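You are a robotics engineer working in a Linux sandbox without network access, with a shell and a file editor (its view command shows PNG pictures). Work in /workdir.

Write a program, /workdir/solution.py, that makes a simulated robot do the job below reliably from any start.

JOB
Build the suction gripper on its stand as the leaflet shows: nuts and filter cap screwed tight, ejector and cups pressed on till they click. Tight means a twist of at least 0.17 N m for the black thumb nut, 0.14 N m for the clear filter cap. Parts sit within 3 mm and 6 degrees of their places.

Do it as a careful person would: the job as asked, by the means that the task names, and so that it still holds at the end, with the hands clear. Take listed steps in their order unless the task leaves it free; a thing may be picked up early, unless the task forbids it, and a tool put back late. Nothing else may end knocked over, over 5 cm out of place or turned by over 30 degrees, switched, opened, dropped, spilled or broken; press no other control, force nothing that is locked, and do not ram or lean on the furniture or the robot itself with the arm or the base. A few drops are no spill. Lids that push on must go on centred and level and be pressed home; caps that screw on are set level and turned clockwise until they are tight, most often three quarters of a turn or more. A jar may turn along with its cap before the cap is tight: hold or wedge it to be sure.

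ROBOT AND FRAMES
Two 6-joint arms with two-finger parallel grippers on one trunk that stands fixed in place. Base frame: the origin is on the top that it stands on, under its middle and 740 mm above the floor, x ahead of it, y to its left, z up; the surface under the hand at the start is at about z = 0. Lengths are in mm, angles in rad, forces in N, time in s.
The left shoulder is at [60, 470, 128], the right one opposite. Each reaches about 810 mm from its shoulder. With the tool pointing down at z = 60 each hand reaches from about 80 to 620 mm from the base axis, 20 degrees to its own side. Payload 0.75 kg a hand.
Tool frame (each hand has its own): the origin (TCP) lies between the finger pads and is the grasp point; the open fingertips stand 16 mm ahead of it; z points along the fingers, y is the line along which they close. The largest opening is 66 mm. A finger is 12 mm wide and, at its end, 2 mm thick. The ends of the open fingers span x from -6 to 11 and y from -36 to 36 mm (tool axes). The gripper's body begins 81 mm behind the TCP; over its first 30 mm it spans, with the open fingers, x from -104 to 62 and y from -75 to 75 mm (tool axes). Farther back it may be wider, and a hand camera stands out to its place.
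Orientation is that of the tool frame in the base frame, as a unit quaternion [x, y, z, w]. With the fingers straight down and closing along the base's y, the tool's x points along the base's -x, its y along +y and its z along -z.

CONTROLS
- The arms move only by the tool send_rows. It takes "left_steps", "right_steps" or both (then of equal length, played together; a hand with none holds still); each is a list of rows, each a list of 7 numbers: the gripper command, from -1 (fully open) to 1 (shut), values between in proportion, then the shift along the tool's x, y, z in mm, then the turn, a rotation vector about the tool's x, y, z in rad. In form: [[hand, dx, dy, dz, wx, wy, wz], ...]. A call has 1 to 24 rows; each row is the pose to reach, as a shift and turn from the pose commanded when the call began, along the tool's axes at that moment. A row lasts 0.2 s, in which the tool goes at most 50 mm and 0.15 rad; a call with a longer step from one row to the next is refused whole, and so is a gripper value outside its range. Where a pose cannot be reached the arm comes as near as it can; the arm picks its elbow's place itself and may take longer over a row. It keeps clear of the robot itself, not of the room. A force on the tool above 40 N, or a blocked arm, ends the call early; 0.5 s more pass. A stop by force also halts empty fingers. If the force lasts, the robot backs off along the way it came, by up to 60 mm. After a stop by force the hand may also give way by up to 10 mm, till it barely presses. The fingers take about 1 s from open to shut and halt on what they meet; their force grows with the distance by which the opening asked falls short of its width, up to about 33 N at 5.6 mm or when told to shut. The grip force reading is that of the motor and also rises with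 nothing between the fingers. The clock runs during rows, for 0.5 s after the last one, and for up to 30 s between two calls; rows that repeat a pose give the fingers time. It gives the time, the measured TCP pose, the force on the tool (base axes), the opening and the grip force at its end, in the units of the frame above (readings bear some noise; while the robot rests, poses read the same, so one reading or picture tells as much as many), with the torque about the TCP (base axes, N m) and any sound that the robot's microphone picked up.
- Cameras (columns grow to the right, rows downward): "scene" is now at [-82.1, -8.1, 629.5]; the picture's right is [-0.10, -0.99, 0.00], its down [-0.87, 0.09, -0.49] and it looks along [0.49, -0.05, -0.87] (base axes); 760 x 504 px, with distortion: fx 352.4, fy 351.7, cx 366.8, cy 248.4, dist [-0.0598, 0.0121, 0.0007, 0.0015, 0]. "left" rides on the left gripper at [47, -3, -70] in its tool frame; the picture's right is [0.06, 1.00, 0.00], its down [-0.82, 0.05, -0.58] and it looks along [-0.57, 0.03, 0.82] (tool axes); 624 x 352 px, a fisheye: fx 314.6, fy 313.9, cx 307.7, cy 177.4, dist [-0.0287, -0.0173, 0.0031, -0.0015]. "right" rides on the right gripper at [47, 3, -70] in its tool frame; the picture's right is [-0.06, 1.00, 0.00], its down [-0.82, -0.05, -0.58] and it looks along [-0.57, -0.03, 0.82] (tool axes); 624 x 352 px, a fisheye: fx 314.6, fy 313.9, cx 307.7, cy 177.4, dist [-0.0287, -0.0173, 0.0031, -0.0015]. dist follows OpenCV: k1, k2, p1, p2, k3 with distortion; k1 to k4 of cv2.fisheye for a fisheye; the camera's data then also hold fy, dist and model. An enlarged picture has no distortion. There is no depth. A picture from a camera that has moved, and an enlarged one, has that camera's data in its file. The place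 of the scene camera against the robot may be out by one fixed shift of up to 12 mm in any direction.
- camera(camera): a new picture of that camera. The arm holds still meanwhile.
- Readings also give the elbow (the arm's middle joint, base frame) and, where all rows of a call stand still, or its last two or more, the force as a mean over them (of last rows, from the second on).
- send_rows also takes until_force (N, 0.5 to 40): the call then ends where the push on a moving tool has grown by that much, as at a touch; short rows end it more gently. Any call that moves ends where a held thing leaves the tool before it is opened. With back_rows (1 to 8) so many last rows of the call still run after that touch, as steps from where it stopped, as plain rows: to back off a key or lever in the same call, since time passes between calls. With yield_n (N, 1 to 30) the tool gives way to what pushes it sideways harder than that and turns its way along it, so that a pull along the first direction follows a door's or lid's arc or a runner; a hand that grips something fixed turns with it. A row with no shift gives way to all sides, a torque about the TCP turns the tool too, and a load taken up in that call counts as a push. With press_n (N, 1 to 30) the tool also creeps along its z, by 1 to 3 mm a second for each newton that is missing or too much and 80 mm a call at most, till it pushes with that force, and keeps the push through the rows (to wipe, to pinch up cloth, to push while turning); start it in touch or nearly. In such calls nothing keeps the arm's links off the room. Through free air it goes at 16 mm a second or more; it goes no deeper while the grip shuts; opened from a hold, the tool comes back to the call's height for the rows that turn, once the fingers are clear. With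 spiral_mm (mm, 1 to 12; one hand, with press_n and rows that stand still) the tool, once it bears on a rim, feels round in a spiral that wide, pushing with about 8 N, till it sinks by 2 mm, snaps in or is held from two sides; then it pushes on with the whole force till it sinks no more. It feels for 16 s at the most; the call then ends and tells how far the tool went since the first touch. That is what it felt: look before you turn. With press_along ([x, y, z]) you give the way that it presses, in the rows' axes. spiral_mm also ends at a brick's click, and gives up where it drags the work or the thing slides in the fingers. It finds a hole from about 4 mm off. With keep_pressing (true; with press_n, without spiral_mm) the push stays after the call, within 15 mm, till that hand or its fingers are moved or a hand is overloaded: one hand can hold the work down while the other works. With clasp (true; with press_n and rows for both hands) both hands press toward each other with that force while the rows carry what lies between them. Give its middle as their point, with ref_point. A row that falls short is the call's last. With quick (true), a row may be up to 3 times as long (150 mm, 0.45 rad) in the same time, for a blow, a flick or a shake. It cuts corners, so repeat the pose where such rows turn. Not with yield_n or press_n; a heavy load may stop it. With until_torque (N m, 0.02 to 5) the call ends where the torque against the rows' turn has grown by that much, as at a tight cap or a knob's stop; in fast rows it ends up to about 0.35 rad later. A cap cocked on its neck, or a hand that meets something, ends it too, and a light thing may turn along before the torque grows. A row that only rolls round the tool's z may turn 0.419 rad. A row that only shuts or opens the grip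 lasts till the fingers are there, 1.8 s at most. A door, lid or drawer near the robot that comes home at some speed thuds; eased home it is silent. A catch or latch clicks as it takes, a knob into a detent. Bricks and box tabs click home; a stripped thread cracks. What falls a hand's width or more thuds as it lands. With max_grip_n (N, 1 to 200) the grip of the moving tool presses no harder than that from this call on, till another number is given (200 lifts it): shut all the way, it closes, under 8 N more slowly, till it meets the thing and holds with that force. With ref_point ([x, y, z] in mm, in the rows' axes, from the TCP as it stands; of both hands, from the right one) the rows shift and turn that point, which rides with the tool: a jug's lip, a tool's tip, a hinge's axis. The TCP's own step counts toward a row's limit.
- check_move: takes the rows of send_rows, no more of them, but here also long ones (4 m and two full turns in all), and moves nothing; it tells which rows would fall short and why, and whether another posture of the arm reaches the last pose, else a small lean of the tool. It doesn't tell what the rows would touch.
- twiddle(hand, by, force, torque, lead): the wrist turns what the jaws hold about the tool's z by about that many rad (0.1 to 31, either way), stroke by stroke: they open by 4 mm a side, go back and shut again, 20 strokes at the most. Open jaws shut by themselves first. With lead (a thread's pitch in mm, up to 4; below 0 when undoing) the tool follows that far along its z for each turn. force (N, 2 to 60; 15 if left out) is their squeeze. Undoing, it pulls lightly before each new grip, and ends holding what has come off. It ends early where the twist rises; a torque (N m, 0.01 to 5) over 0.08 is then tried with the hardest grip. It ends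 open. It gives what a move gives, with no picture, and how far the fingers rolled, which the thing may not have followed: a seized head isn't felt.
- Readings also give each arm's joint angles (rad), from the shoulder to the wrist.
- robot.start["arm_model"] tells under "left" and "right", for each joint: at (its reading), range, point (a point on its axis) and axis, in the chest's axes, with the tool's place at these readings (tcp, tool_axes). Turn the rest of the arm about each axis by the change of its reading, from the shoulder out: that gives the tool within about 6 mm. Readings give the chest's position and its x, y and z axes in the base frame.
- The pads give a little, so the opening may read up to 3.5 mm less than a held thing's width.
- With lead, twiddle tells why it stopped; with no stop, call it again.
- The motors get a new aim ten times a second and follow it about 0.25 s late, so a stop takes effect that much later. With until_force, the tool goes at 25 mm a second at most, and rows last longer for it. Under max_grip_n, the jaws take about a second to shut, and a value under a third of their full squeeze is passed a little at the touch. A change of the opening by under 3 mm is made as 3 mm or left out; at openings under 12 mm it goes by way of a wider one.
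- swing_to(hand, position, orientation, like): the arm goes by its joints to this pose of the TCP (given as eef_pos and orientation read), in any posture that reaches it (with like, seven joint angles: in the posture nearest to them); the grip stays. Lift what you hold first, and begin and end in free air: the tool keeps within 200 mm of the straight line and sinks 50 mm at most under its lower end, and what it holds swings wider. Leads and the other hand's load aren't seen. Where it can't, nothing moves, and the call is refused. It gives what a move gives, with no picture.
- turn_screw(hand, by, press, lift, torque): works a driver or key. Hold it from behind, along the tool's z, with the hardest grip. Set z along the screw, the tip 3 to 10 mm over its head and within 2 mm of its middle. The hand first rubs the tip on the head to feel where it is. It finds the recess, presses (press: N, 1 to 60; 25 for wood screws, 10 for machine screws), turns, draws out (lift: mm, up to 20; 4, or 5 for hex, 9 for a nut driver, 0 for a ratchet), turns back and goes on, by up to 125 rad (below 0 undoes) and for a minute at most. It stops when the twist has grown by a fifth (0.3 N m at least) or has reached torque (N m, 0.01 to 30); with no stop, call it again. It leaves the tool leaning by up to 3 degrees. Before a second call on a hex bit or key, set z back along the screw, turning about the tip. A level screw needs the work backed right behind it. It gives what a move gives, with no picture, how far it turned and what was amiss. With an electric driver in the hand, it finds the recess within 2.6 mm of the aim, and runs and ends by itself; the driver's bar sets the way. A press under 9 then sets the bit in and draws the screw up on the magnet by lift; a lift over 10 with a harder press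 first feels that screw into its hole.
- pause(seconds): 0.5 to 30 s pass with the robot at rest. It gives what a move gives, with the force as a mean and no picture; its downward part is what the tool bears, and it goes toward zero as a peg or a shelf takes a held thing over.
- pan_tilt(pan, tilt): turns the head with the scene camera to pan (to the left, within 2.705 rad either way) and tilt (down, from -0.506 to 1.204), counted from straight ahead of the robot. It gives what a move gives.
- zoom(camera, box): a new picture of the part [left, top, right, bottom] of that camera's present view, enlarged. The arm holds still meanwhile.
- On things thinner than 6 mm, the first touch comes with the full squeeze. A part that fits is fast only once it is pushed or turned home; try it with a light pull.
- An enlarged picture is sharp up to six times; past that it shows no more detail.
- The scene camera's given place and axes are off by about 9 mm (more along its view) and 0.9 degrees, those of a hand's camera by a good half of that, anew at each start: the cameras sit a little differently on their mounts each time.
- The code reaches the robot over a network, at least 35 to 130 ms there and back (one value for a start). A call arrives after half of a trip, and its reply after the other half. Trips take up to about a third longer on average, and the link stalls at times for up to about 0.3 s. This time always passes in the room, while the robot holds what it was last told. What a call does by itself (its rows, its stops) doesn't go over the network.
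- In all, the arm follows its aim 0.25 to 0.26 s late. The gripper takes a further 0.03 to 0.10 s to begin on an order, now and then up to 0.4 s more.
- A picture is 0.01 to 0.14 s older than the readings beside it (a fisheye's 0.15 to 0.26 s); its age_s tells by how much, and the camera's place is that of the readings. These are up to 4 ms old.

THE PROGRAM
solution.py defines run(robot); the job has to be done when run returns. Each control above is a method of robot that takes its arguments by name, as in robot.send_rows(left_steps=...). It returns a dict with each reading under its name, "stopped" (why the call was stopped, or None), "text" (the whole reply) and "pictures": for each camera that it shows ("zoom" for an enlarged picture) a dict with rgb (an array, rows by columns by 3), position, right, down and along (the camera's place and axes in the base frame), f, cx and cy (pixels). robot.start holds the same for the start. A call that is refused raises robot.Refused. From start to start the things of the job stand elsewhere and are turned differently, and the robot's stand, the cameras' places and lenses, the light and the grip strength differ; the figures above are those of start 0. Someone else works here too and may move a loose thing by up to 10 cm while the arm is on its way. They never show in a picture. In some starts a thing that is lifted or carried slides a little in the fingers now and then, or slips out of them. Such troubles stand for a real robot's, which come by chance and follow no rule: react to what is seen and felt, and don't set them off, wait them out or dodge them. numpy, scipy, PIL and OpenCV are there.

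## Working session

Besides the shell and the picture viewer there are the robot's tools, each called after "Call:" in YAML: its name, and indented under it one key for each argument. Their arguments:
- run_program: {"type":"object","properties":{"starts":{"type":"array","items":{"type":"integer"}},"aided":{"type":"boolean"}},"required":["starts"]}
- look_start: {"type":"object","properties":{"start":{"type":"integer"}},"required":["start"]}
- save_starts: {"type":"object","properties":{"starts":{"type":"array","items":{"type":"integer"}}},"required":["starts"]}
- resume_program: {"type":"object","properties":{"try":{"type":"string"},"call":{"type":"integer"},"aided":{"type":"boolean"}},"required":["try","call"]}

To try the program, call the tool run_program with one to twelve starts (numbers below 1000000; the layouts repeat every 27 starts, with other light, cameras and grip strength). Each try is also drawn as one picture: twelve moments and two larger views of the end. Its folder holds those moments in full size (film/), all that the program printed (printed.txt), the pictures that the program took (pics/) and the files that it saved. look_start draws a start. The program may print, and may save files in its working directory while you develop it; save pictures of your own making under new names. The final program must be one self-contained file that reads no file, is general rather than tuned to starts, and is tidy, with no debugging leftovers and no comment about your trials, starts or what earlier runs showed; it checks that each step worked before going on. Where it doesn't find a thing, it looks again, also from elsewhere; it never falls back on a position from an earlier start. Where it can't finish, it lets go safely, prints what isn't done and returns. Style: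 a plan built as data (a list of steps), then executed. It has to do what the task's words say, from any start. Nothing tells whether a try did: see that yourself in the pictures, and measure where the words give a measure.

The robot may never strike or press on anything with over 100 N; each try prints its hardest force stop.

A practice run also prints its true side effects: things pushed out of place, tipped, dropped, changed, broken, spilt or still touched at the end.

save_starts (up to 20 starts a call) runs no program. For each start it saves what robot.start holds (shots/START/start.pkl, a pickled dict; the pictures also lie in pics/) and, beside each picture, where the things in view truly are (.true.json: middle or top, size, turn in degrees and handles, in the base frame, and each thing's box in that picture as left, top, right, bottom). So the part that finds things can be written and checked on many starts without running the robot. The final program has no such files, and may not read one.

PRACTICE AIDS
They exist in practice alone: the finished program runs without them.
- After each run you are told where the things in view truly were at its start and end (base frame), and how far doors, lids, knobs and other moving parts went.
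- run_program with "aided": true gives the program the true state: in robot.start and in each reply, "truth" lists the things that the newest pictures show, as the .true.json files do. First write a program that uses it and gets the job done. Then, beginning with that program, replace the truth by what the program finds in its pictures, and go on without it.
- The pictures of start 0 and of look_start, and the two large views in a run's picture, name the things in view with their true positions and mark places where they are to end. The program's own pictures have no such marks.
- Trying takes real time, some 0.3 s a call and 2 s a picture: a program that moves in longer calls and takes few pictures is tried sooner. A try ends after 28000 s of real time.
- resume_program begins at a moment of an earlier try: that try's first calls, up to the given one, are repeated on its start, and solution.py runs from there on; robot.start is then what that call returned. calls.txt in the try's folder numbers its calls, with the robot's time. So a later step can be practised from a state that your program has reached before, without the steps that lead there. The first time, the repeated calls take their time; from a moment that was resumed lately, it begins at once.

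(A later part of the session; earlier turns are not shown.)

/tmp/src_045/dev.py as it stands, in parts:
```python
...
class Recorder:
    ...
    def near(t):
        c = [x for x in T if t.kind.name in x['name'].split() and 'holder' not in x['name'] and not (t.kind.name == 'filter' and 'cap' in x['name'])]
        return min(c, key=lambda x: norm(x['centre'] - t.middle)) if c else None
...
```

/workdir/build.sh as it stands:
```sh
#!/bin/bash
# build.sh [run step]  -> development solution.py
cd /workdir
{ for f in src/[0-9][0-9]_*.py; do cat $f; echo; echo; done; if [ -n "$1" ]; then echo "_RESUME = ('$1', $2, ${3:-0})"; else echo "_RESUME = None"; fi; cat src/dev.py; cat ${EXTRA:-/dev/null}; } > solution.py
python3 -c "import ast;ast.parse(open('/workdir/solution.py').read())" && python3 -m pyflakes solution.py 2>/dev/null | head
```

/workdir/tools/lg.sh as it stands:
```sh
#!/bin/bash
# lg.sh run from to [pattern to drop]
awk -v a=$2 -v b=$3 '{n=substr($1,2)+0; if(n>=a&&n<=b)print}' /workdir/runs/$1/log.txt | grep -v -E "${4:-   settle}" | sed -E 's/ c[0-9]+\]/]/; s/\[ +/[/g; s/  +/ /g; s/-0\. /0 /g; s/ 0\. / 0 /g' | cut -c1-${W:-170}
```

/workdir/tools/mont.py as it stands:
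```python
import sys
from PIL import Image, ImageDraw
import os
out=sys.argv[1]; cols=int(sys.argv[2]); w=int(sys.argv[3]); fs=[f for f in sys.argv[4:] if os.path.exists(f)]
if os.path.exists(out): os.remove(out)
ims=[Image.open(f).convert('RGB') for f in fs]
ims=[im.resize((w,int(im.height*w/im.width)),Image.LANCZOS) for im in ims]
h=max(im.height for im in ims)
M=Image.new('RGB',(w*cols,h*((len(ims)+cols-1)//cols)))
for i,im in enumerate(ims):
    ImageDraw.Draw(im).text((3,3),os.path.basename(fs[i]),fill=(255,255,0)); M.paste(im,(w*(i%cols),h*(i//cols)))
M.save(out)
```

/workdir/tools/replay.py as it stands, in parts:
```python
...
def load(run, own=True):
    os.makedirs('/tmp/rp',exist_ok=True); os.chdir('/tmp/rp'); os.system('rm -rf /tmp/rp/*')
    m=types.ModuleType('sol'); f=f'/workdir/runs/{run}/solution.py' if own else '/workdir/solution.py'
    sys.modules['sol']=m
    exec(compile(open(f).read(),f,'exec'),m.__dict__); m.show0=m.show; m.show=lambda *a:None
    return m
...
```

View /tmp/a.png

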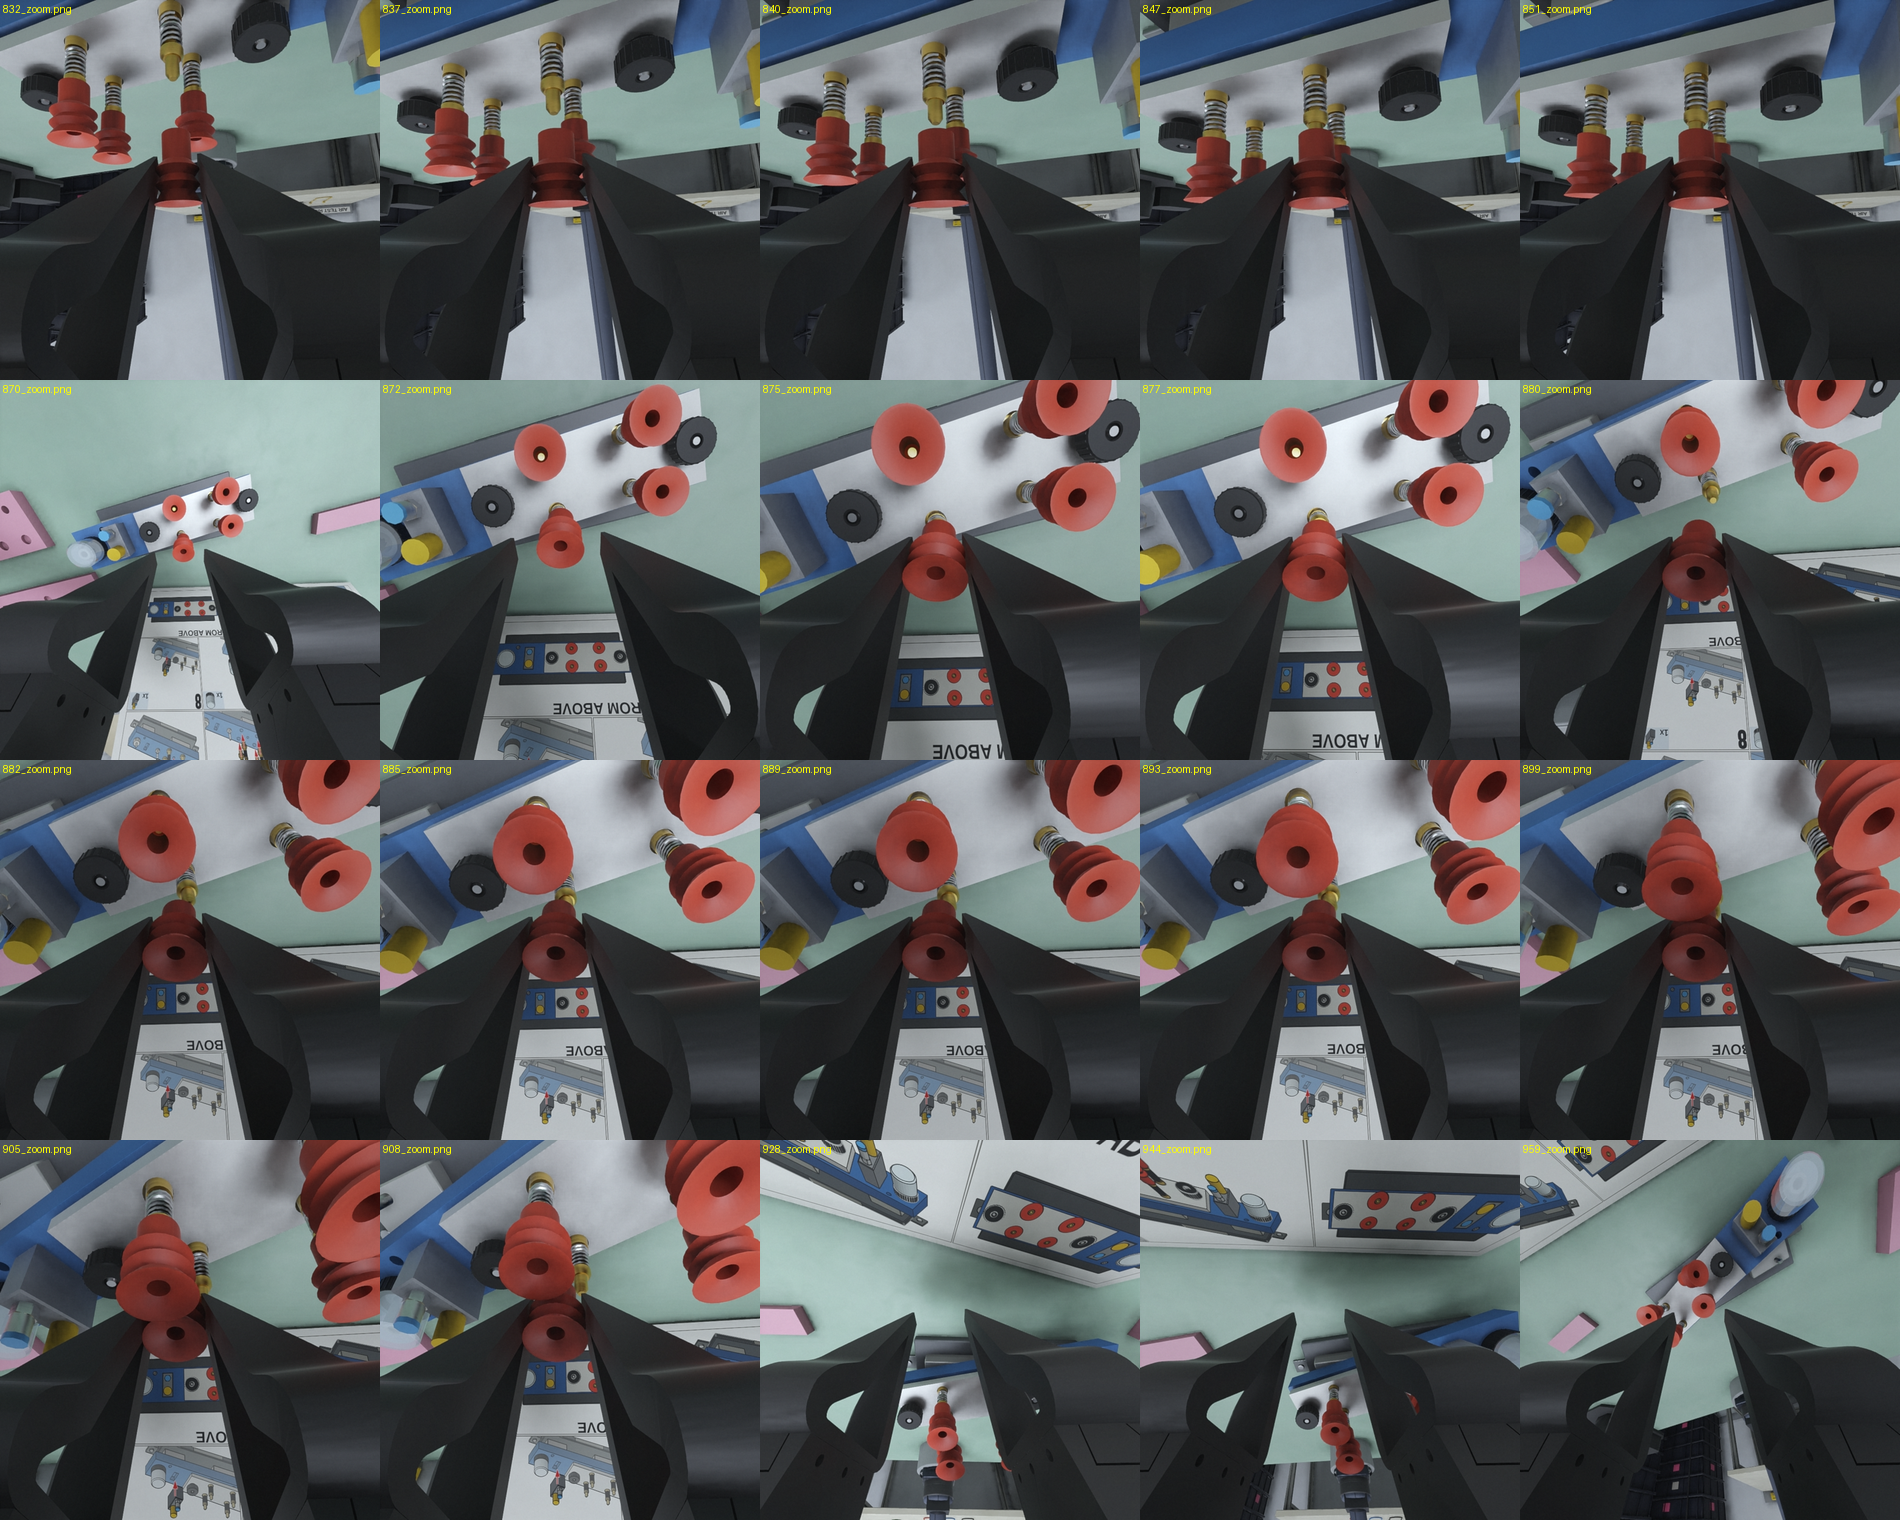

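```bash
cd /workdir; cp solution.py /tmp/final_045.py; ./build.sh; cat > tools/near.py <<'E'
# near.py RUN t0 t1 : hand pictures in this time span
import glob,json,os,sys
d='/workdir/runs/'+sys.argv[1]; calls=[l.split() for l in open(d+'/calls.txt')]
z=[c for c in calls if c[3]=='zoom']
fs=sorted((f for f in glob.glob(d+'/pics/*zoom.json')),key=lambda f:int(os.path.basename(f).split('_')[0]))
last=None
for c,f in zip(z,fs):
    j=json.load(open(f))
    if len(sys.argv)<3:
        if j['position'][2]>500 and not last: print('survey at',c[0],c[1])
        last=j['position'][2]>500
    elif float(sys.argv[2])<=float(c[1])<=float(sys.argv[3]) and j['position'][2]<500: print(f[:-4]+'png')
E
for s in 14 15 25 21 19; do echo $s $(python3 tools/near.py 045_start$s); done
```

```text
14 survey at 4 9.2 survey at 202 324.1
15 survey at 4 6.5 survey at 235 406.2 survey at 263 437.6
25 survey at 4 8.3 survey at 39 74.9 survey at 668 1159.3
21 survey at 4 8.7 survey at 65 109.1 survey at 573 963.8
19 survey at 4 6.4 survey at 544 887.7 survey at 685 1131.4
```

Call:
run_program:
  starts: [23,20,14,15,25,21]
  aided: true

```text
start 23: the program ran to its end; ended at 1350 s after 765 calls; force stops 0; side effects: none; picture: runs/046_start23/film.png
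truly, at the start (base frame, mm): blue manifold middle [186.0, 166.0, 23.0], turned -24.0 degrees; keeper plate middle [359.0, 228.0, 16.0], turned -90.0 degrees; white filter middle [161.0, -301.0, 11.0], turned -105.0 degrees; brass plunger middle [77.0, -212.0, 28.0], turned 142.0 degrees; brass plunger middle [206.0, -153.0, 28.0], turned -150.0 degrees; brass plunger middle [586.0, -270.0, 28.0], turned 80.0 degrees; brass plunger middle [368.0, -519.0, 28.0], turned -60.0 degrees; black thumb nut middle [478.0, -318.0, 8.0], turned 112.0 degrees; black thumb nut middle [211.0, -52.0, 8.0], turned -147.0 degrees; clear filter cap middle [472.0, -479.0, 18.0], turned 149.0 degrees; vacuum ejector middle [277.0, -246.0, 9.0], turned -16.0 degrees; red suction cup middle [355.0, -160.0, 10.0], turned 48.0 degrees; red suction cup middle [331.0, -105.0, 22.0], turned -89.0 degrees; red suction cup middle [321.0, -482.0, 10.0], turned 11.0 degrees; red suction cup middle [234.0, -497.0, 14.0], turned -55.0 degrees; fittings holder middle [380.0, -360.0, 7.0], turned -90.0 degrees
truly, at the end (base frame, mm): blue manifold middle [295.0, -71.0, 51.0], turned -90.0 degrees; keeper plate middle [295.0, -28.0, 55.0], turned -90.0 degrees; white filter middle [296.0, -172.0, 67.0], turned 48.0 degrees; brass plunger middle [279.0, -53.0, 64.0], turned -142.0 degrees; brass plunger middle [310.0, -3.0, 64.0], turned 134.0 degrees; brass plunger middle [279.0, -3.0, 64.0], turned 5.0 degrees; brass plunger middle [311.0, -53.0, 64.0], turned 151.0 degrees; black thumb nut middle [295.0, -89.0, 66.0], turned -104.0 degrees; black thumb nut middle [294.0, 33.0, 67.0], turned 124.0 degrees; clear filter cap middle [295.0, -172.0, 66.0], turned 21.0 degrees; vacuum ejector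 middle [294.0, -130.0, 69.0], turned -89.0 degrees; red suction cup middle [279.0, -3.0, 95.0], turned -165.0 degrees; red suction cup middle [310.0, -3.0, 95.0], turned 41.0 degrees; red suction cup middle [279.0, -53.0, 95.0], turned 169.0 degrees; red suction cup middle [311.0, -53.0, 95.0], turned -4.0 degrees; fittings holder middle [380.0, -360.0, 7.0], turned -90.0 degrees
The suction gripper is built.

start 20: the program ran to its end; ended at 1415 s after 863 calls; force stops 0; side effects: none; picture: runs/046_start20/film.png
truly, at the start (base frame, mm): blue manifold middle [203.0, 290.0, 23.0], turned 52.0 degrees; keeper plate middle [355.0, 353.0, 16.0], turned -83.0 degrees; white filter middle [470.0, -122.0, 11.0], turned -30.0 degrees; brass plunger middle [187.0, -75.0, 28.0], turned -18.0 degrees; brass plunger middle [208.0, -26.0, 28.0], turned -136.0 degrees; brass plunger middle [586.0, -246.0, 28.0], turned 162.0 degrees; brass plunger middle [264.0, -398.0, 28.0], turned -96.0 degrees; black thumb nut middle [376.0, 69.0, 8.0], turned 48.0 degrees; black thumb nut middle [224.0, -138.0, 8.0], turned 88.0 degrees; clear filter cap middle [337.0, -123.0, 16.0], turned -131.0 degrees; vacuum ejector middle [501.0, -178.0, 9.0], turned -36.0 degrees; red suction cup middle [288.0, -406.0, 10.0], turned 8.0 degrees; red suction cup middle [206.0, -425.0, 10.0], turned -91.0 degrees; red suction cup middle [165.0, -289.0, 10.0], turned 129.0 degrees; red suction cup middle [314.0, -246.0, 10.0], turned 34.0 degrees; keeper rest middle [355.0, 353.0, 6.0], turned -83.0 degrees
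truly, at the end (base frame, mm): blue manifold middle [295.0, 29.0, 51.0], turned -90.0 degrees; keeper plate middle [294.0, 72.0, 55.0], turned 90.0 degrees; white filter middle [295.0, -71.0, 67.0], turned -73.0 degrees; brass plunger middle [311.0, 47.0, 64.0], turned -105.0 degrees; brass plunger middle [279.0, 97.0, 64.0], turned 102.0 degrees; brass plunger middle [279.0, 47.0, 64.0], turned 80.0 degrees; black thumb nut middle [295.0, 133.0, 66.0], turned -42.0 degrees; black thumb nut middle [295.0, 11.0, 67.0], turned 54.0 degrees; clear filter cap middle [295.0, -72.0, 66.0], turned -97.0 degrees; vacuum ejector middle [294.0, -30.0, 68.0], turned -90.0 degrees; red suction cup middle [279.0, 97.0, 95.0], turned -139.0 degrees; red suction cup middle [278.0, 47.0, 96.0], turned 178.0 degrees; red suction cup middle [311.0, 97.0, 96.0], turned -45.0 degrees; red suction cup middle [314.0, -246.0, 10.0], turned 34.0 degrees; keeper rest middle [354.0, 353.0, 6.0], turned -83.0 degrees; fittings holder middle [382.0, -275.0, 7.0], turned -91.0 degrees
set on nut 1: the nut isn't where it was
press on cup 4: there is no way to get hold of the cup
press on cup 4: there is no way to get hold of the cup
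press on cup 4: there is no way to get hold of the cup
press on cup 4: there is no way to get hold of the cup
press on cup 4: there is no way to get hold of the cup
press on cup 4: there is no way to get hold of the cup
press on cup 4: there is no way to get hold of the cup
press on cup 4: there is no way to get hold of the cup
Not done: press on cup 4; take the hands clear

start 14: the program ran to its end; ended at 1299 s after 802 calls; force stops 0; side effects: none; picture: runs/046_start14/film.png
truly, at the start (base frame, mm): blue manifold middle [233.0, 284.0, 23.0], turned -96.0 degrees; keeper plate middle [365.0, 235.0, 16.0], turned -117.0 degrees; white filter middle [402.0, -82.0, 11.0], turned -145.0 degrees; brass plunger middle [295.0, -136.0, 28.0], turned 4.0 degrees; brass plunger middle [75.0, -207.0, 28.0], turned -98.0 degrees; brass plunger middle [109.0, -316.0, 28.0], turned -90.0 degrees; brass plunger middle [258.0, -146.0, 28.0], turned 164.0 degrees; black thumb nut middle [434.0, -191.0, 8.0], turned 95.0 degrees; black thumb nut middle [177.0, 12.0, 8.0], turned -115.0 degrees; clear filter cap middle [157.0, -110.0, 18.0], turned 120.0 degrees; vacuum ejector middle [515.0, -279.0, 9.0], turned -124.0 degrees; red suction cup middle [231.0, 60.0, 14.0], turned -134.0 degrees; red suction cup middle [444.0, -436.0, 10.0], turned -35.0 degrees; red suction cup middle [324.0, -258.0, 10.0], turned -53.0 degrees; red suction cup middle [186.0, -189.0, 10.0], turned 94.0 degrees; fittings holder middle [380.0, -260.0, 7.0], turned -90.0 degrees
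truly, at the end (base frame, mm): blue manifold middle [295.0, 29.0, 51.0], turned -90.0 degrees; keeper plate middle [294.0, 72.0, 55.0], turned -90.0 degrees; white filter middle [296.0, -72.0, 67.0], turned -175.0 degrees; brass plunger middle [311.0, 47.0, 64.0], turned -164.0 degrees; brass plunger middle [279.0, 97.0, 64.0], turned -25.0 degrees; brass plunger middle [279.0, 46.0, 64.0], turned -17.0 degrees; brass plunger middle [311.0, 97.0, 64.0], turned -167.0 degrees; black thumb nut middle [295.0, 11.0, 66.0], turned 152.0 degrees; black thumb nut middle [295.0, 133.0, 66.0], turned -58.0 degrees; clear filter cap middle [295.0, -72.0, 66.0], turned 31.0 degrees; vacuum ejector middle [294.0, -30.0, 69.0], turned -89.0 degrees; red suction cup middle [278.0, 96.0, 96.0], turned 104.0 degrees; red suction cup middle [311.0, 97.0, 95.0], turned -58.0 degrees; red suction cup middle [311.0, 47.0, 95.0], turned 4.0 degrees; red suction cup middle [279.0, 47.0, 95.0], turned -161.0 degrees; fittings holder middle [380.0, -260.0, 7.0], turned -90.0 degrees
clear the stand: the cup slipped out of the fingers
lay on the keeper plate: the keeper doesn't come free
lay on the keeper plate: the keeper doesn't come free
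lay on the keeper plate: there is no way to get hold of the keeper
lay on the keeper plate: the fingers didn't close on the keeper as they should
The suction gripper is built.

start 15: the program ran to its end; ended at 1411 s after 802 calls; force stops 0; side effects: none; picture: runs/046_start15/film.png
truly, at the start (base frame, mm): blue manifold middle [145.0, 197.0, 23.0], turned -92.0 degrees; keeper plate middle [363.0, 168.0, 16.0], turned -51.0 degrees; white filter middle [498.0, -405.0, 11.0], turned -22.0 degrees; brass plunger middle [241.0, -555.0, 28.0], turned 129.0 degrees; brass plunger middle [150.0, -17.0, 28.0], turned 4.0 degrees; brass plunger middle [487.0, -481.0, 28.0], turned 47.0 degrees; brass plunger middle [611.0, -387.0, 28.0], turned -3.0 degrees; black thumb nut middle [394.0, -160.0, 8.0], turned 83.0 degrees; black thumb nut middle [323.0, -65.0, 20.0], turned 128.0 degrees; clear filter cap middle [140.0, -335.0, 18.0], turned -28.0 degrees; vacuum ejector middle [438.0, -294.0, 9.0], turned -15.0 degrees; red suction cup middle [300.0, -421.0, 10.0], turned -22.0 degrees; red suction cup middle [392.0, -103.0, 10.0], turned -68.0 degrees; red suction cup middle [191.0, -125.0, 10.0], turned 148.0 degrees; red suction cup middle [437.0, -402.0, 10.0], turned 30.0 degrees; plunger holder middle [260.0, -319.0, 9.0], turned -102.0 degrees
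truly, at the end (base frame, mm): blue manifold middle [295.0, -71.0, 51.0], turned -90.0 degrees; keeper plate middle [295.0, -28.0, 55.0], turned 90.0 degrees; white filter middle [295.0, -172.0, 67.0], turned -139.0 degrees; brass plunger middle [279.0, -53.0, 64.0], turned -35.0 degrees; brass plunger middle [311.0, -3.0, 64.0], turned -71.0 degrees; brass plunger middle [311.0, -53.0, 64.0], turned -88.0 degrees; brass plunger middle [279.0, -4.0, 64.0], turned 66.0 degrees; black thumb nut middle [295.0, -89.0, 66.0], turned -26.0 degrees; black thumb nut middle [295.0, 33.0, 66.0], turned 83.0 degrees; clear filter cap middle [295.0, -172.0, 66.0], turned 36.0 degrees; vacuum ejector middle [294.0, -131.0, 68.0], turned -90.0 degrees; red suction cup middle [311.0, -54.0, 96.0], turned -41.0 degrees; red suction cup middle [279.0, -53.0, 96.0], turned -169.0 degrees; red suction cup middle [311.0, -3.0, 95.0], turned -5.0 degrees; red suction cup middle [279.0, -4.0, 96.0], turned 177.0 degrees; fittings holder middle [376.0, -365.0, 7.0], turned -90.0 degrees
The suction gripper is built.

start 25: the program ran to its end; ended at 1460 s after 806 calls; force stops 0; side effects: none; picture: runs/046_start25/film.png
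truly, at the start (base frame, mm): blue manifold middle [119.0, 257.0, 23.0], turned -39.0 degrees; keeper plate middle [355.0, 170.0, 16.0], turned -86.0 degrees; white filter middle [349.0, -463.0, 11.0], turned 4.0 degrees; brass plunger middle [119.0, 24.0, 28.0], turned -10.0 degrees; brass plunger middle [355.0, -17.0, 28.0], turned -135.0 degrees; brass plunger middle [27.0, -331.0, 28.0], turned 27.0 degrees; brass plunger middle [70.0, -303.0, 28.0], turned 72.0 degrees; black thumb nut middle [406.0, -461.0, 8.0], turned -147.0 degrees; black thumb nut middle [292.0, -208.0, 8.0], turned -149.0 degrees; clear filter cap middle [291.0, -146.0, 24.0], turned -96.0 degrees; vacuum ejector middle [504.0, -259.0, 9.0], turned -47.0 degrees; red suction cup middle [416.0, -400.0, 10.0], turned 119.0 degrees; red suction cup middle [333.0, -341.0, 22.0], turned 121.0 degrees; red suction cup middle [263.0, -147.0, 17.0], turned -71.0 degrees; red suction cup middle [269.0, -437.0, 10.0], turned 40.0 degrees; leaflet middle [529.0, 43.0, 133.0], turned -95.0 degrees
truly, at the end (base frame, mm): blue manifold middle [245.0, -21.0, 51.0], turned -90.0 degrees; keeper plate middle [245.0, 22.0, 55.0], turned -90.0 degrees; white filter middle [245.0, -122.0, 67.0], turned 21.0 degrees; brass plunger middle [261.0, 47.0, 64.0], turned -38.0 degrees; brass plunger middle [261.0, -3.0, 64.0], turned 149.0 degrees; brass plunger middle [229.0, -3.0, 64.0], turned 101.0 degrees; brass plunger middle [229.0, 47.0, 64.0], turned 164.0 degrees; black thumb nut middle [245.0, 83.0, 66.0], turned -124.0 degrees; black thumb nut middle [245.0, -39.0, 66.0], turned -78.0 degrees; clear filter cap middle [245.0, -122.0, 66.0], turned 46.0 degrees; vacuum ejector middle [244.0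, -80.0, 69.0], turned -90.0 degrees; red suction cup middle [229.0, 47.0, 95.0], turned -171.0 degrees; red suction cup middle [261.0, 46.0, 95.0], turned -43.0 degrees; red suction cup middle [229.0, -3.0, 95.0], turned 126.0 degrees; red suction cup middle [261.0, -3.0, 96.0], turned -27.0 degrees; fittings holder middle [339.0, -242.0, 7.0], turned -96.0 degrees
clear the stand: the cup isn't where it was
The suction gripper is built.

start 21: the program ran to its end; ended at 1713 s after 967 calls; force stops 0; side effects: none; picture: runs/046_start21/film.png
truly, at the start (base frame, mm): blue manifold middle [246.0, 321.0, 23.0], turned -114.0 degrees; keeper plate middle [391.0, 268.0, 16.0], turned -114.0 degrees; white filter middle [180.0, -187.0, 11.0], turned -136.0 degrees; brass plunger middle [116.0, -28.0, 28.0], turned -41.0 degrees; brass plunger middle [464.0, -166.0, 28.0], turned 69.0 degrees; brass plunger middle [187.0, -327.0, 28.0], turned 93.0 degrees; brass plunger middle [58.0, -325.0, 28.0], turned -73.0 degrees; black thumb nut middle [419.0, -60.0, 8.0], turned 157.0 degrees; black thumb nut middle [319.0, -96.0, 8.0], turned 75.0 degrees; clear filter cap middle [233.0, -110.0, 18.0], turned -43.0 degrees; vacuum ejector middle [600.0, -292.0, 9.0], turned 37.0 degrees; red suction cup middle [413.0, -442.0, 10.0], turned 87.0 degrees; red suction cup middle [202.0, 38.0, 10.0], turned 110.0 degrees; red suction cup middle [378.0, -411.0, 10.0], turned -43.0 degrees; red suction cup middle [418.0, -366.0, 10.0], turned -21.0 degrees; fittings holder middle [376.0, -262.0, 7.0], turned -93.0 degrees
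truly, at the end (base frame, mm): blue manifold middle [295.0, 29.0, 51.0], turned -90.0 degrees; keeper plate middle [295.0, 72.0, 55.0], turned 90.0 degrees; white filter middle [295.0, -71.0, 67.0], turned -145.0 degrees; brass plunger middle [311.0, 97.0, 64.0], turned -20.0 degrees; brass plunger middle [311.0, 47.0, 64.0], turned 1.0 degrees; brass plunger middle [279.0, 97.0, 64.0], turned -78.0 degrees; brass plunger middle [279.0, 47.0, 64.0], turned 59.0 degrees; black thumb nut middle [295.0, 11.0, 66.0], turned 168.0 degrees; black thumb nut middle [295.0, 133.0, 66.0], turned -91.0 degrees; clear filter cap middle [295.0, -72.0, 66.0], turned -82.0 degrees; vacuum ejector middle [295.0, -30.0, 68.0], turned -90.0 degrees; red suction cup middle [279.0, 47.0, 95.0], turned 63.0 degrees; red suction cup middle [311.0, 97.0, 95.0], turned -41.0 degrees; red suction cup middle [279.0, 97.0, 95.0], turned 51.0 degrees; red suction cup middle [311.0, 47.0, 95.0], turned -59.0 degrees; fittings holder middle [376.0, -262.0, 7.0], turned -93.0 degrees
press on cup 3: the cup isn't where it was
press on cup 4: the cup slipped out of the fingers
The suction gripper is built.
```

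```bash
cd /workdir; grep -n "STEP\|TROUBLE" runs/046_start14/log.txt | sed -n '8,22p' | cut -c1-100; a=$(grep "STEP 7" runs/046_start14/log.txt | head -1 | sed 's/\[\([0-9]*\).*/\1/'); b=$(grep "STEP 8" runs/046_start14/log.txt | head -1 | sed 's/\[\([0-9]*\).*/\1/'); W=190 tools/lg.sh 046_start14 $a $b "   settle|survey|move"
```

```text
141:[129 199s c25] STEP 5 put in plunger 3
176:[156 244s c28] STEP 6 put in plunger 4
211:[182 285s c31] STEP 7 lay on the keeper plate
229:[198 311s c32] TROUBLE the keeper doesn't come free 
232:[209 317s c33] STEP 7 lay on the keeper plate
249:[224 339s c34] TROUBLE the keeper doesn't come free 
252:[235 345s c35] STEP 7 lay on the keeper plate
258:[237 350s c36] TROUBLE there is no way to get hold of the keeper 
261:[248 357s c37] STEP 7 lay on the keeper plate
271:[256 373s c38] TROUBLE the fingers didn't close on the keeper as they should 
274:[267 380s c39] STEP 7 lay on the keeper plate
326:[307 448s c45] STEP 8 set on nut 1
362:[334 491s c48] STEP 9 set on nut 2
397:[360 532s c51] STEP 10 screw nut 1 tight
454:[419 644s c55] STEP 11 screw nut 2 tight
[182 285s] localise 0.91 msk [0.1 -0.6 -1.4 -0.2 -0.1 0.3]
[182 285s] refind plunger [0.59] [0.3 0.1 -0.1 0 0.4 0 ] TRUE+0.6,-0.2,+0.6/t0~0
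[182 285s] seated plunger [0.2 0.1 -0.1 0 0.4 0 ] TRUE-0.4,-0.2,+0.6/t0~0
[182 285s] STEP 7 lay on the keeper plate
[182 285s] plan left keeper 0.60 [364. 235. 16.] final w 52 tilts [0, 0]
[185 294s] localise 0.96 k [-0.2 -1.4 0 0 -0.1 0 ]
[185 294s] refind keeper [0.96] [0.1 0.5 0 0 0 0 ] TRUE+1.1,-0.6,+0.0/t0~0
[187 296s] refind keeper [0.93] [-0.4 -0.2 -0.4 0 -0.1 0 ] TRUE+1.4,-0.4,+0.4/t0~0
[188 298s] at grip [-0.2 0.1 -0.5 0.1 0.2 0.1]
[189 300s] shut 51.30 [-1.1 0.6 -1.7 0.1 0.2 0.1]
[190 300s] held keeper [85.] [0.1 0.1 0.3 0 -0.2 0 ] TRUE+1.5,-0.1,+0.1/t0~0
[192 303s] localise 0.00 m [0. 0 0 0 0. -0.]
[192 303s] follow keeper 0.96 [95.3] 51.30
[192 303s] seen keeper [67.5 163.4 -28.2 -0.2 0.1 -27.1] TRUE+0.4,-0.4,+0.2/t0~0
[192 303s] trial lift 10.86 lag 0.00 False
[193 304s] lower 4.50 [1.8 -1.6 0.1 -0.4 -0.6 0 ] [0.5 -0.6 -1.6]
[194 306s] lower 9.00 [3.8 -3.4 0.3 -0.8 -1.1 0 ] [0.4 0 -0.7]
[195 307s] lower 13.50 [5.9 -4.8 -0.6 -1.1 -1.5 0 ] [0. -0.7 -1. ]
[198 311s] TROUBLE the keeper doesn't come free 
[209 317s] STEP 7 lay on the keeper plate
[209 317s] plan left keeper 1.30 [370. 229. 16.] final w 52 tilts [0, 0]
[211 322s] localise 0.95 k [0. -1. 0.3 0.1 -0.1 0 ]
[211 322s] refind keeper [0.95] [0.1 0.4 0 0 0 0. ] TRUE+0.8,+0.1,+0.0/t0~0
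[213 325s] refind keeper [0.87] [-0.2 -0.2 0.3 0 -0.2 0 ] TRUE+1.0,+0.2,-0.3/t0~0
[214 326s] at grip [-0.4 -0.9 -0.5 0.1 0.7 0.2]
[215 328s] shut 51.30 [0. -1.3 -0.7 0 0.5 0.1]
[216 328s] held keeper [81.3] [0.1 0.2 -0.1 -0.1 -0.3 -0.2] TRUE+1.4,+0.3,-0.2/t0~0
[218 331s] localise 0.00 m [0. 0 0 0 0 -0.]
[218 331s] follow keeper 0.98 [97.2] 51.30
[218 331s] seen keeper [75.1 158.9 -29. 0.3 0.1 -27.2] TRUE-0.2,+0.1,+0.0/t0~0
[218 331s] trial lift 9.73 lag 0.00 False
[219 332s] lower 4.50 [1.8 -1.3 0.4 -0.4 -0.5 0 ] [0.1 -0.2 -2.2]
[220 333s] lower 9.00 [3.4 -2.8 0.5 -0.7 -0.9 0 ] [-0.7 0.9 -1.3]
[221 334s] lower 13.50 [4.8 -4.1 -0.8 -1. -1.4 0 ] [-0.6 1.2 -1.2]
[224 339s] TROUBLE the keeper doesn't come free 
[235 345s] STEP 7 lay on the keeper plate
[235 345s] plan left keeper 2.50 [396. 210. 16.] final w 52 tilts [0, 0]
[237 350s] localise 0.44 k [-2.6 -0.6 0.2 0.2 0.1 0.4]
[237 350s] refind keeper [0.55] [5. 2.5 -2.6 -0.4 0.3 1.7] TRUE+2.8,-1.2,-3.4/t12~0
[237 350s] plan left keeper inf [401. 212. 13.] final w 52 tilts [30, 30]
[237 350s] TROUBLE there is no way to get hold of the keeper 
[248 357s] STEP 7 lay on the keeper plate
[248 357s] plan left keeper 2.50 [396. 209. 16.] final w 52 tilts [0, 0]
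[250 363s] localise 0.61 k [-3.8 -2.3 2.6 0.3 0.1 0 ]
[250 363s] refind keeper [0.83] [2.3 2.3 -4.9 0.4 -0.1 1.1] TRUE+5.3,-0.1,-1.1/t12~0
[253 368s] refind keeper [0.53] [-0.9 -0.4 0.4 0.3 -0.1 -0.1] TRUE+6.2,+0.3,-1.5/t12~0
[254 369s] at grip [0.5 0.4 4.7 0.1 0.3 0 ]
[255 371s] shut 0.00 [-0.9 -0.7 1.2 0.1 -0.1 0.1]
[256 373s] TROUBLE the fingers didn't close on the keeper as they should 
[267 380s] STEP 7 lay on the keeper plate
[267 380s] plan left keeper 0.80 [411. 199. 16.] final w 52 tilts [0, 0]
[269 387s] localise 0.55 mswlk [0.1 -0.6 2.3 0.1 -0.2 0 ]
[269 387s] refind keeper [0.89] [9.5 4.1 -9. -0.2 0.1 0.1] TRUE+1.0,-0.8,-3.0/t0~0
[269 387s] plan left keeper 0.80 [421. 203. 7.] final w 52 tilts [0, 0]
[271 390s] localise 0.80 mswlk [0.9 0.1 2.7 0.1 -0.2 0.1]
[271 390s] refind keeper [0.91] [0.7 0.6 -0.3 0.3 -0.2 0 ] TRUE+0.4,-1.3,-2.7/t0~0
[273 392s] refind keeper [0.89] [0.1 0 0.1 0.1 -0.2 0.1] TRUE+0.3,-1.3,-2.8/t0~0
[274 394s] at grip [0.3 -0.9 1.2 0.1 0.1 -0.2]
[275 396s] shut 51.30 [0.5 -1.2 1.2 0 -0.1 -0.2]
[276 396s] held keeper [77.1] [0 -0.1 0.2 -0.1 0 0.7] TRUE+0.4,-2.0,-2.9/t0~0
[279 403s] localise 0.94 mswl [-0.4 -0.3 -0.4 0.1 0 0 ]
[279 403s] follow keeper 0.83 [83. 83. 83.] 51.30
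[279 403s] line up [0.3 0.8 67.1 0.2 -0.3 -0.4] TRUE-0.4,+0.2,-1.0/t0~0
[281 406s] localise 0.93 mswl [0.3 0.2 -0.2 0 0. -0.1]
[281 406s] follow keeper 0.82 [83. 83. 83.] 51.30
[281 406s] line up [1.1 0.1 50.1 0 0 -0.1] TRUE-1.1,-0.1,-1.0/t0~0
[283 409s] localise 0.91 mswl [0.1 -0.4 -0.1 0.2 0.1 -0.1]
[283 409s] follow keeper 0.85 [85. 85. 85.] 51.30
[283 409s] line up [0.2 -1. 44.7 -0.1 0.2 -0.1] TRUE-1.3,+0.0,-0.6/t0~0
[284 411s] lower 4.50 [-0.3 0.1 -4.2 0 0 0 ] [0.7 -0.5 -0.3]
[285 412s] lower 9.00 [-0.2 -0.5 -8.5 0.1 0.1 -0.1] [-0.2 -0.7 -0.9]
[286 413s] lower 13.50 [-0.7 0.1 -12.7 0.1 0.1 -0.1] [0. -0.4 2.9]
[287 414s] lower 18.00 [-0.4 -0.6 -13.7 -0.1 -0.1 -0.1] [0.1 -0.6 5.7]
[289 415s] localise 0.91 mswl [0.1 0.5 -0.1 0.1 0 0. ]
[289 415s] follow keeper 0.51 [87. 87. 87.] [0. 0.2 0.1 2.4 -0.1 -0.2] 51.30
[289 415s] seen keeper [-0.5 -0.4 30.7 2.3 0 -0.1] TRUE-0.6,-0.4,-0.7/t2~2
[290 421s] circle keeper 1 -6.47 [2. -0.8 1. ]
[292 423s] lower 4.50 [0.3 -0.1 -2.2 0 0. 0 ] [1.7 -0.4 3.1]
[293 424s] lower 9.00 [0.3 -1.1 -8.1 0.2 0.1 0 ] [1.7 0 0.2]
[294 426s] lower 13.50 [0.4 -0.3 -12.5 0.1 0.1 0 ] [0.6 -0.1 0.1]
[295 427s] lower 18.00 [0.4 -0.9 -15.4 -0.1 -0.1 0.2] [0.4 0.3 6.6]
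[296 428s] lower 22.50 [0.4 -1. -15.4 -0.2 -0.3 0.2] [-0.5 1.6 12.1]
[298 429s] localise 0.86 mswl [-0.6 -0.5 -1.2 0.1 0 -0.1]
[298 429s] sketch lost 0.42 [61.3 67.2 67.2]
[298 429s] held keeper [56.1] [-0.3 -1.5 0.7 -1.9 -0.1 0.2] TRUE+1.5,+2.7,-0.5/t0~1
[298 429s] seen keeper [-1.6 -2.7 8.6 1.2 -0.2 0.6] TRUE+0.5,+2.7,-0.5/t0~1
[299 435s] circle keeper 1 -0.12 [0.7 0.9 5.6]
[300 440s] circle keeper 3 -6.18 [1.9 -2.3 0.2]
[302 443s] lower 4.50 [0.2 -0.8 -1.4 -0.3 -0.2 0 ] [1.6 0.7 8.5]
[304 444s] localise 0.88 mswl [-0.1 0.6 -0.3 0.1 0 -0.3]
[304 444s] follow keeper 0.67 [84. 86.7 86.7] [0.2 1.1 -0.4 -1.5 0.2 -0.5] 51.30
[304 444s] seen keeper [-0.9 -0.2 0.6 0.2 0 0.2] TRUE-0.1,+0.2,-0.5/t0~0
[307 448s] localise 0.87 mswlk [0. -0.3 -1. 0.1 0.1 -0.6]
[307 448s] refind keeper [0.82] [-0.7 -0.1 0.6 0 -0.2 0 ] TRUE+0.6,+0.1,-0.5/t0~0
[307 448s] seated keeper [-0.7 -0.1 0.6 0 -0.2 0 ] TRUE-0.3,+0.1,-0.5/t0~0
[307 448s] STEP 8 set on nut 1
[307 448s] plan left nut 0.50 [176. 12. 7.] final w 23.40 tilts [0, 0]
```

```bash
cd /workdir; ls runs/046_start20/dbg | tail -4; cd runs/046_start20/dbg; python3 -c "
import cv2,glob
f=sorted(glob.glob('*survey*'))[-1]; im=cv2.imread(f); print(im.shape); h,w=im.shape[:2]; c=im[int(h*.2):int(h*.6),int(w*.52):int(w*.8)]; cv2.imwrite('/tmp/a.png',cv2.resize(c,None,fx=2,fy=2))"
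```

```text
0836_survey.jpg
0845_survey.jpg
0854_survey.jpg
0863_survey.jpg
(1153, 2036, 3)
```

View /tmp/a.png

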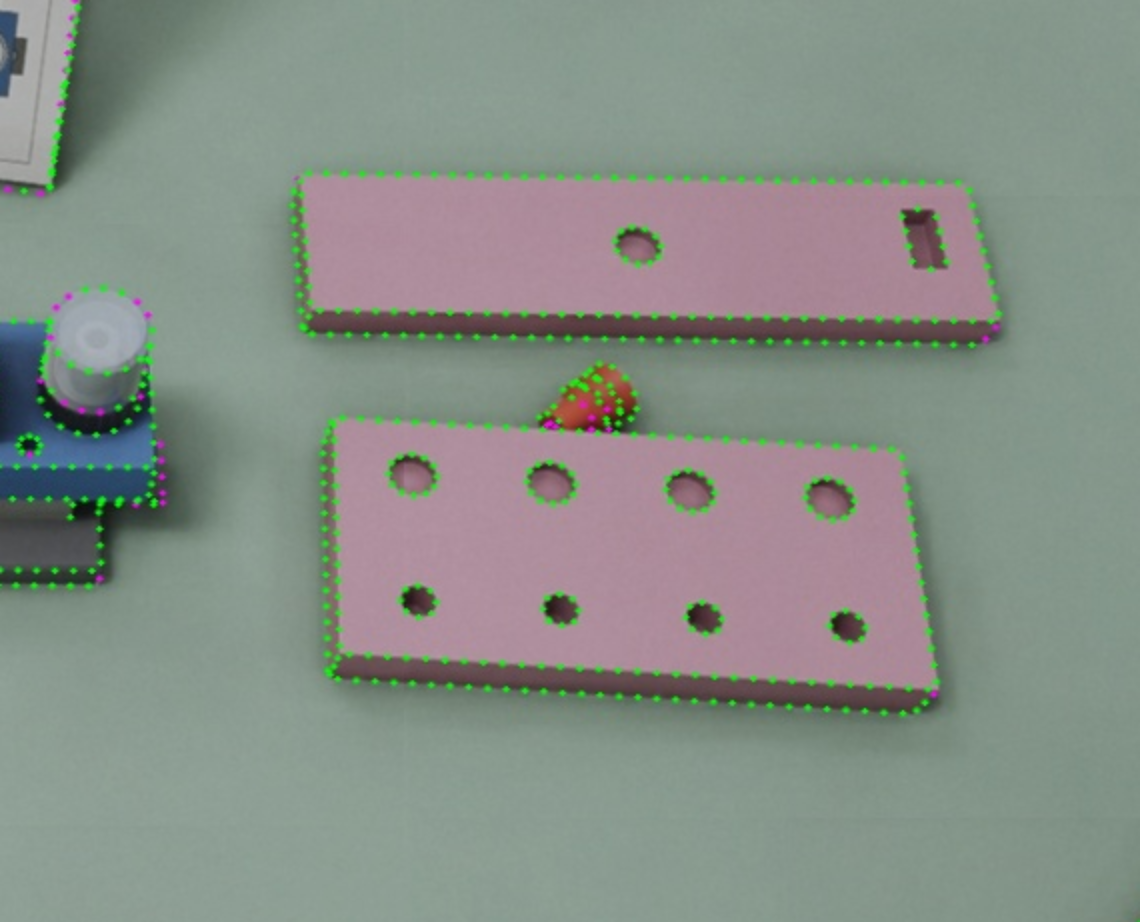

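```bash
cd /workdir/runs/045_start23/pics; python3 /workdir/tools/mont.py /tmp/a.png 3 640 {840,847,851,885,889,893}_zoom.png; for n in 840 847 851 882 885 889 893 899 905; do cat ${n}_zoom.json | cut -c1-170; echo; done
```

```text
{"position": [396.0, -80.9, 141.5], "right": [-0.319, -0.9478, 0.006], "down": [-0.1273, 0.0492, 0.9906], "along": [-0.9392, 0.3153, -0.1364], "f": 403.8, "cx": 301.4, "c

{"position": [396.6, -82.0, 131.5], "right": [-0.3254, -0.9455, -0.0038], "down": [-0.1175, 0.0366, 0.9924], "along": [-0.9382, 0.3233, -0.123], "f": 403.8, "cx": 301.4, 

{"position": [396.5, -80.4, 139.4], "right": [-0.3202, -0.9473, -0.0073], "down": [-0.1123, 0.0303, 0.9933], "along": [-0.9406, 0.3189, -0.116], "f": 403.8, "cx": 301.4, 

{"position": [263.2, -36.4, 189.5], "right": [0.31, 0.9506, -0.0177], "down": [0.7263, -0.2248, 0.6497], "along": [0.6136, -0.2143, -0.76], "f": 403.8, "cx": 301.4, "cy":

{"position": [262.5, -35.0, 185.2], "right": [0.3105, 0.9504, -0.0189], "down": [0.7251, -0.2239, 0.6512], "along": [0.6146, -0.2159, -0.7587], "f": 403.8, "cx": 301.4, "

{"position": [264.4, -36.5, 185.4], "right": [0.306, 0.9518, -0.0233], "down": [0.7296, -0.2187, 0.648], "along": [0.6117, -0.2153, -0.7613], "f": 403.8, "cx": 301.4, "cy

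{"position": [267.6, -37.4, 183.9], "right": [0.3125, 0.9496, -0.0229], "down": [0.7235, -0.2223, 0.6535], "along": [0.6155, -0.2208, -0.7565], "f": 403.8, "cx": 301.4, "

{"position": [273.1, -38.8, 181.5], "right": [0.3302, 0.9434, -0.028], "down": [0.7242, -0.2341, 0.6487], "along": [0.6054, -0.2345, -0.7605], "f": 403.8, "cx": 301.4, "c

{"position": [278.3, -39.4, 173.8], "right": [0.3425, 0.9385, -0.0444], "down": [0.7259, -0.2343, 0.6467], "along": [0.5965, -0.2537, -0.7615], "f": 403.8, "cx": 301.4, "
```

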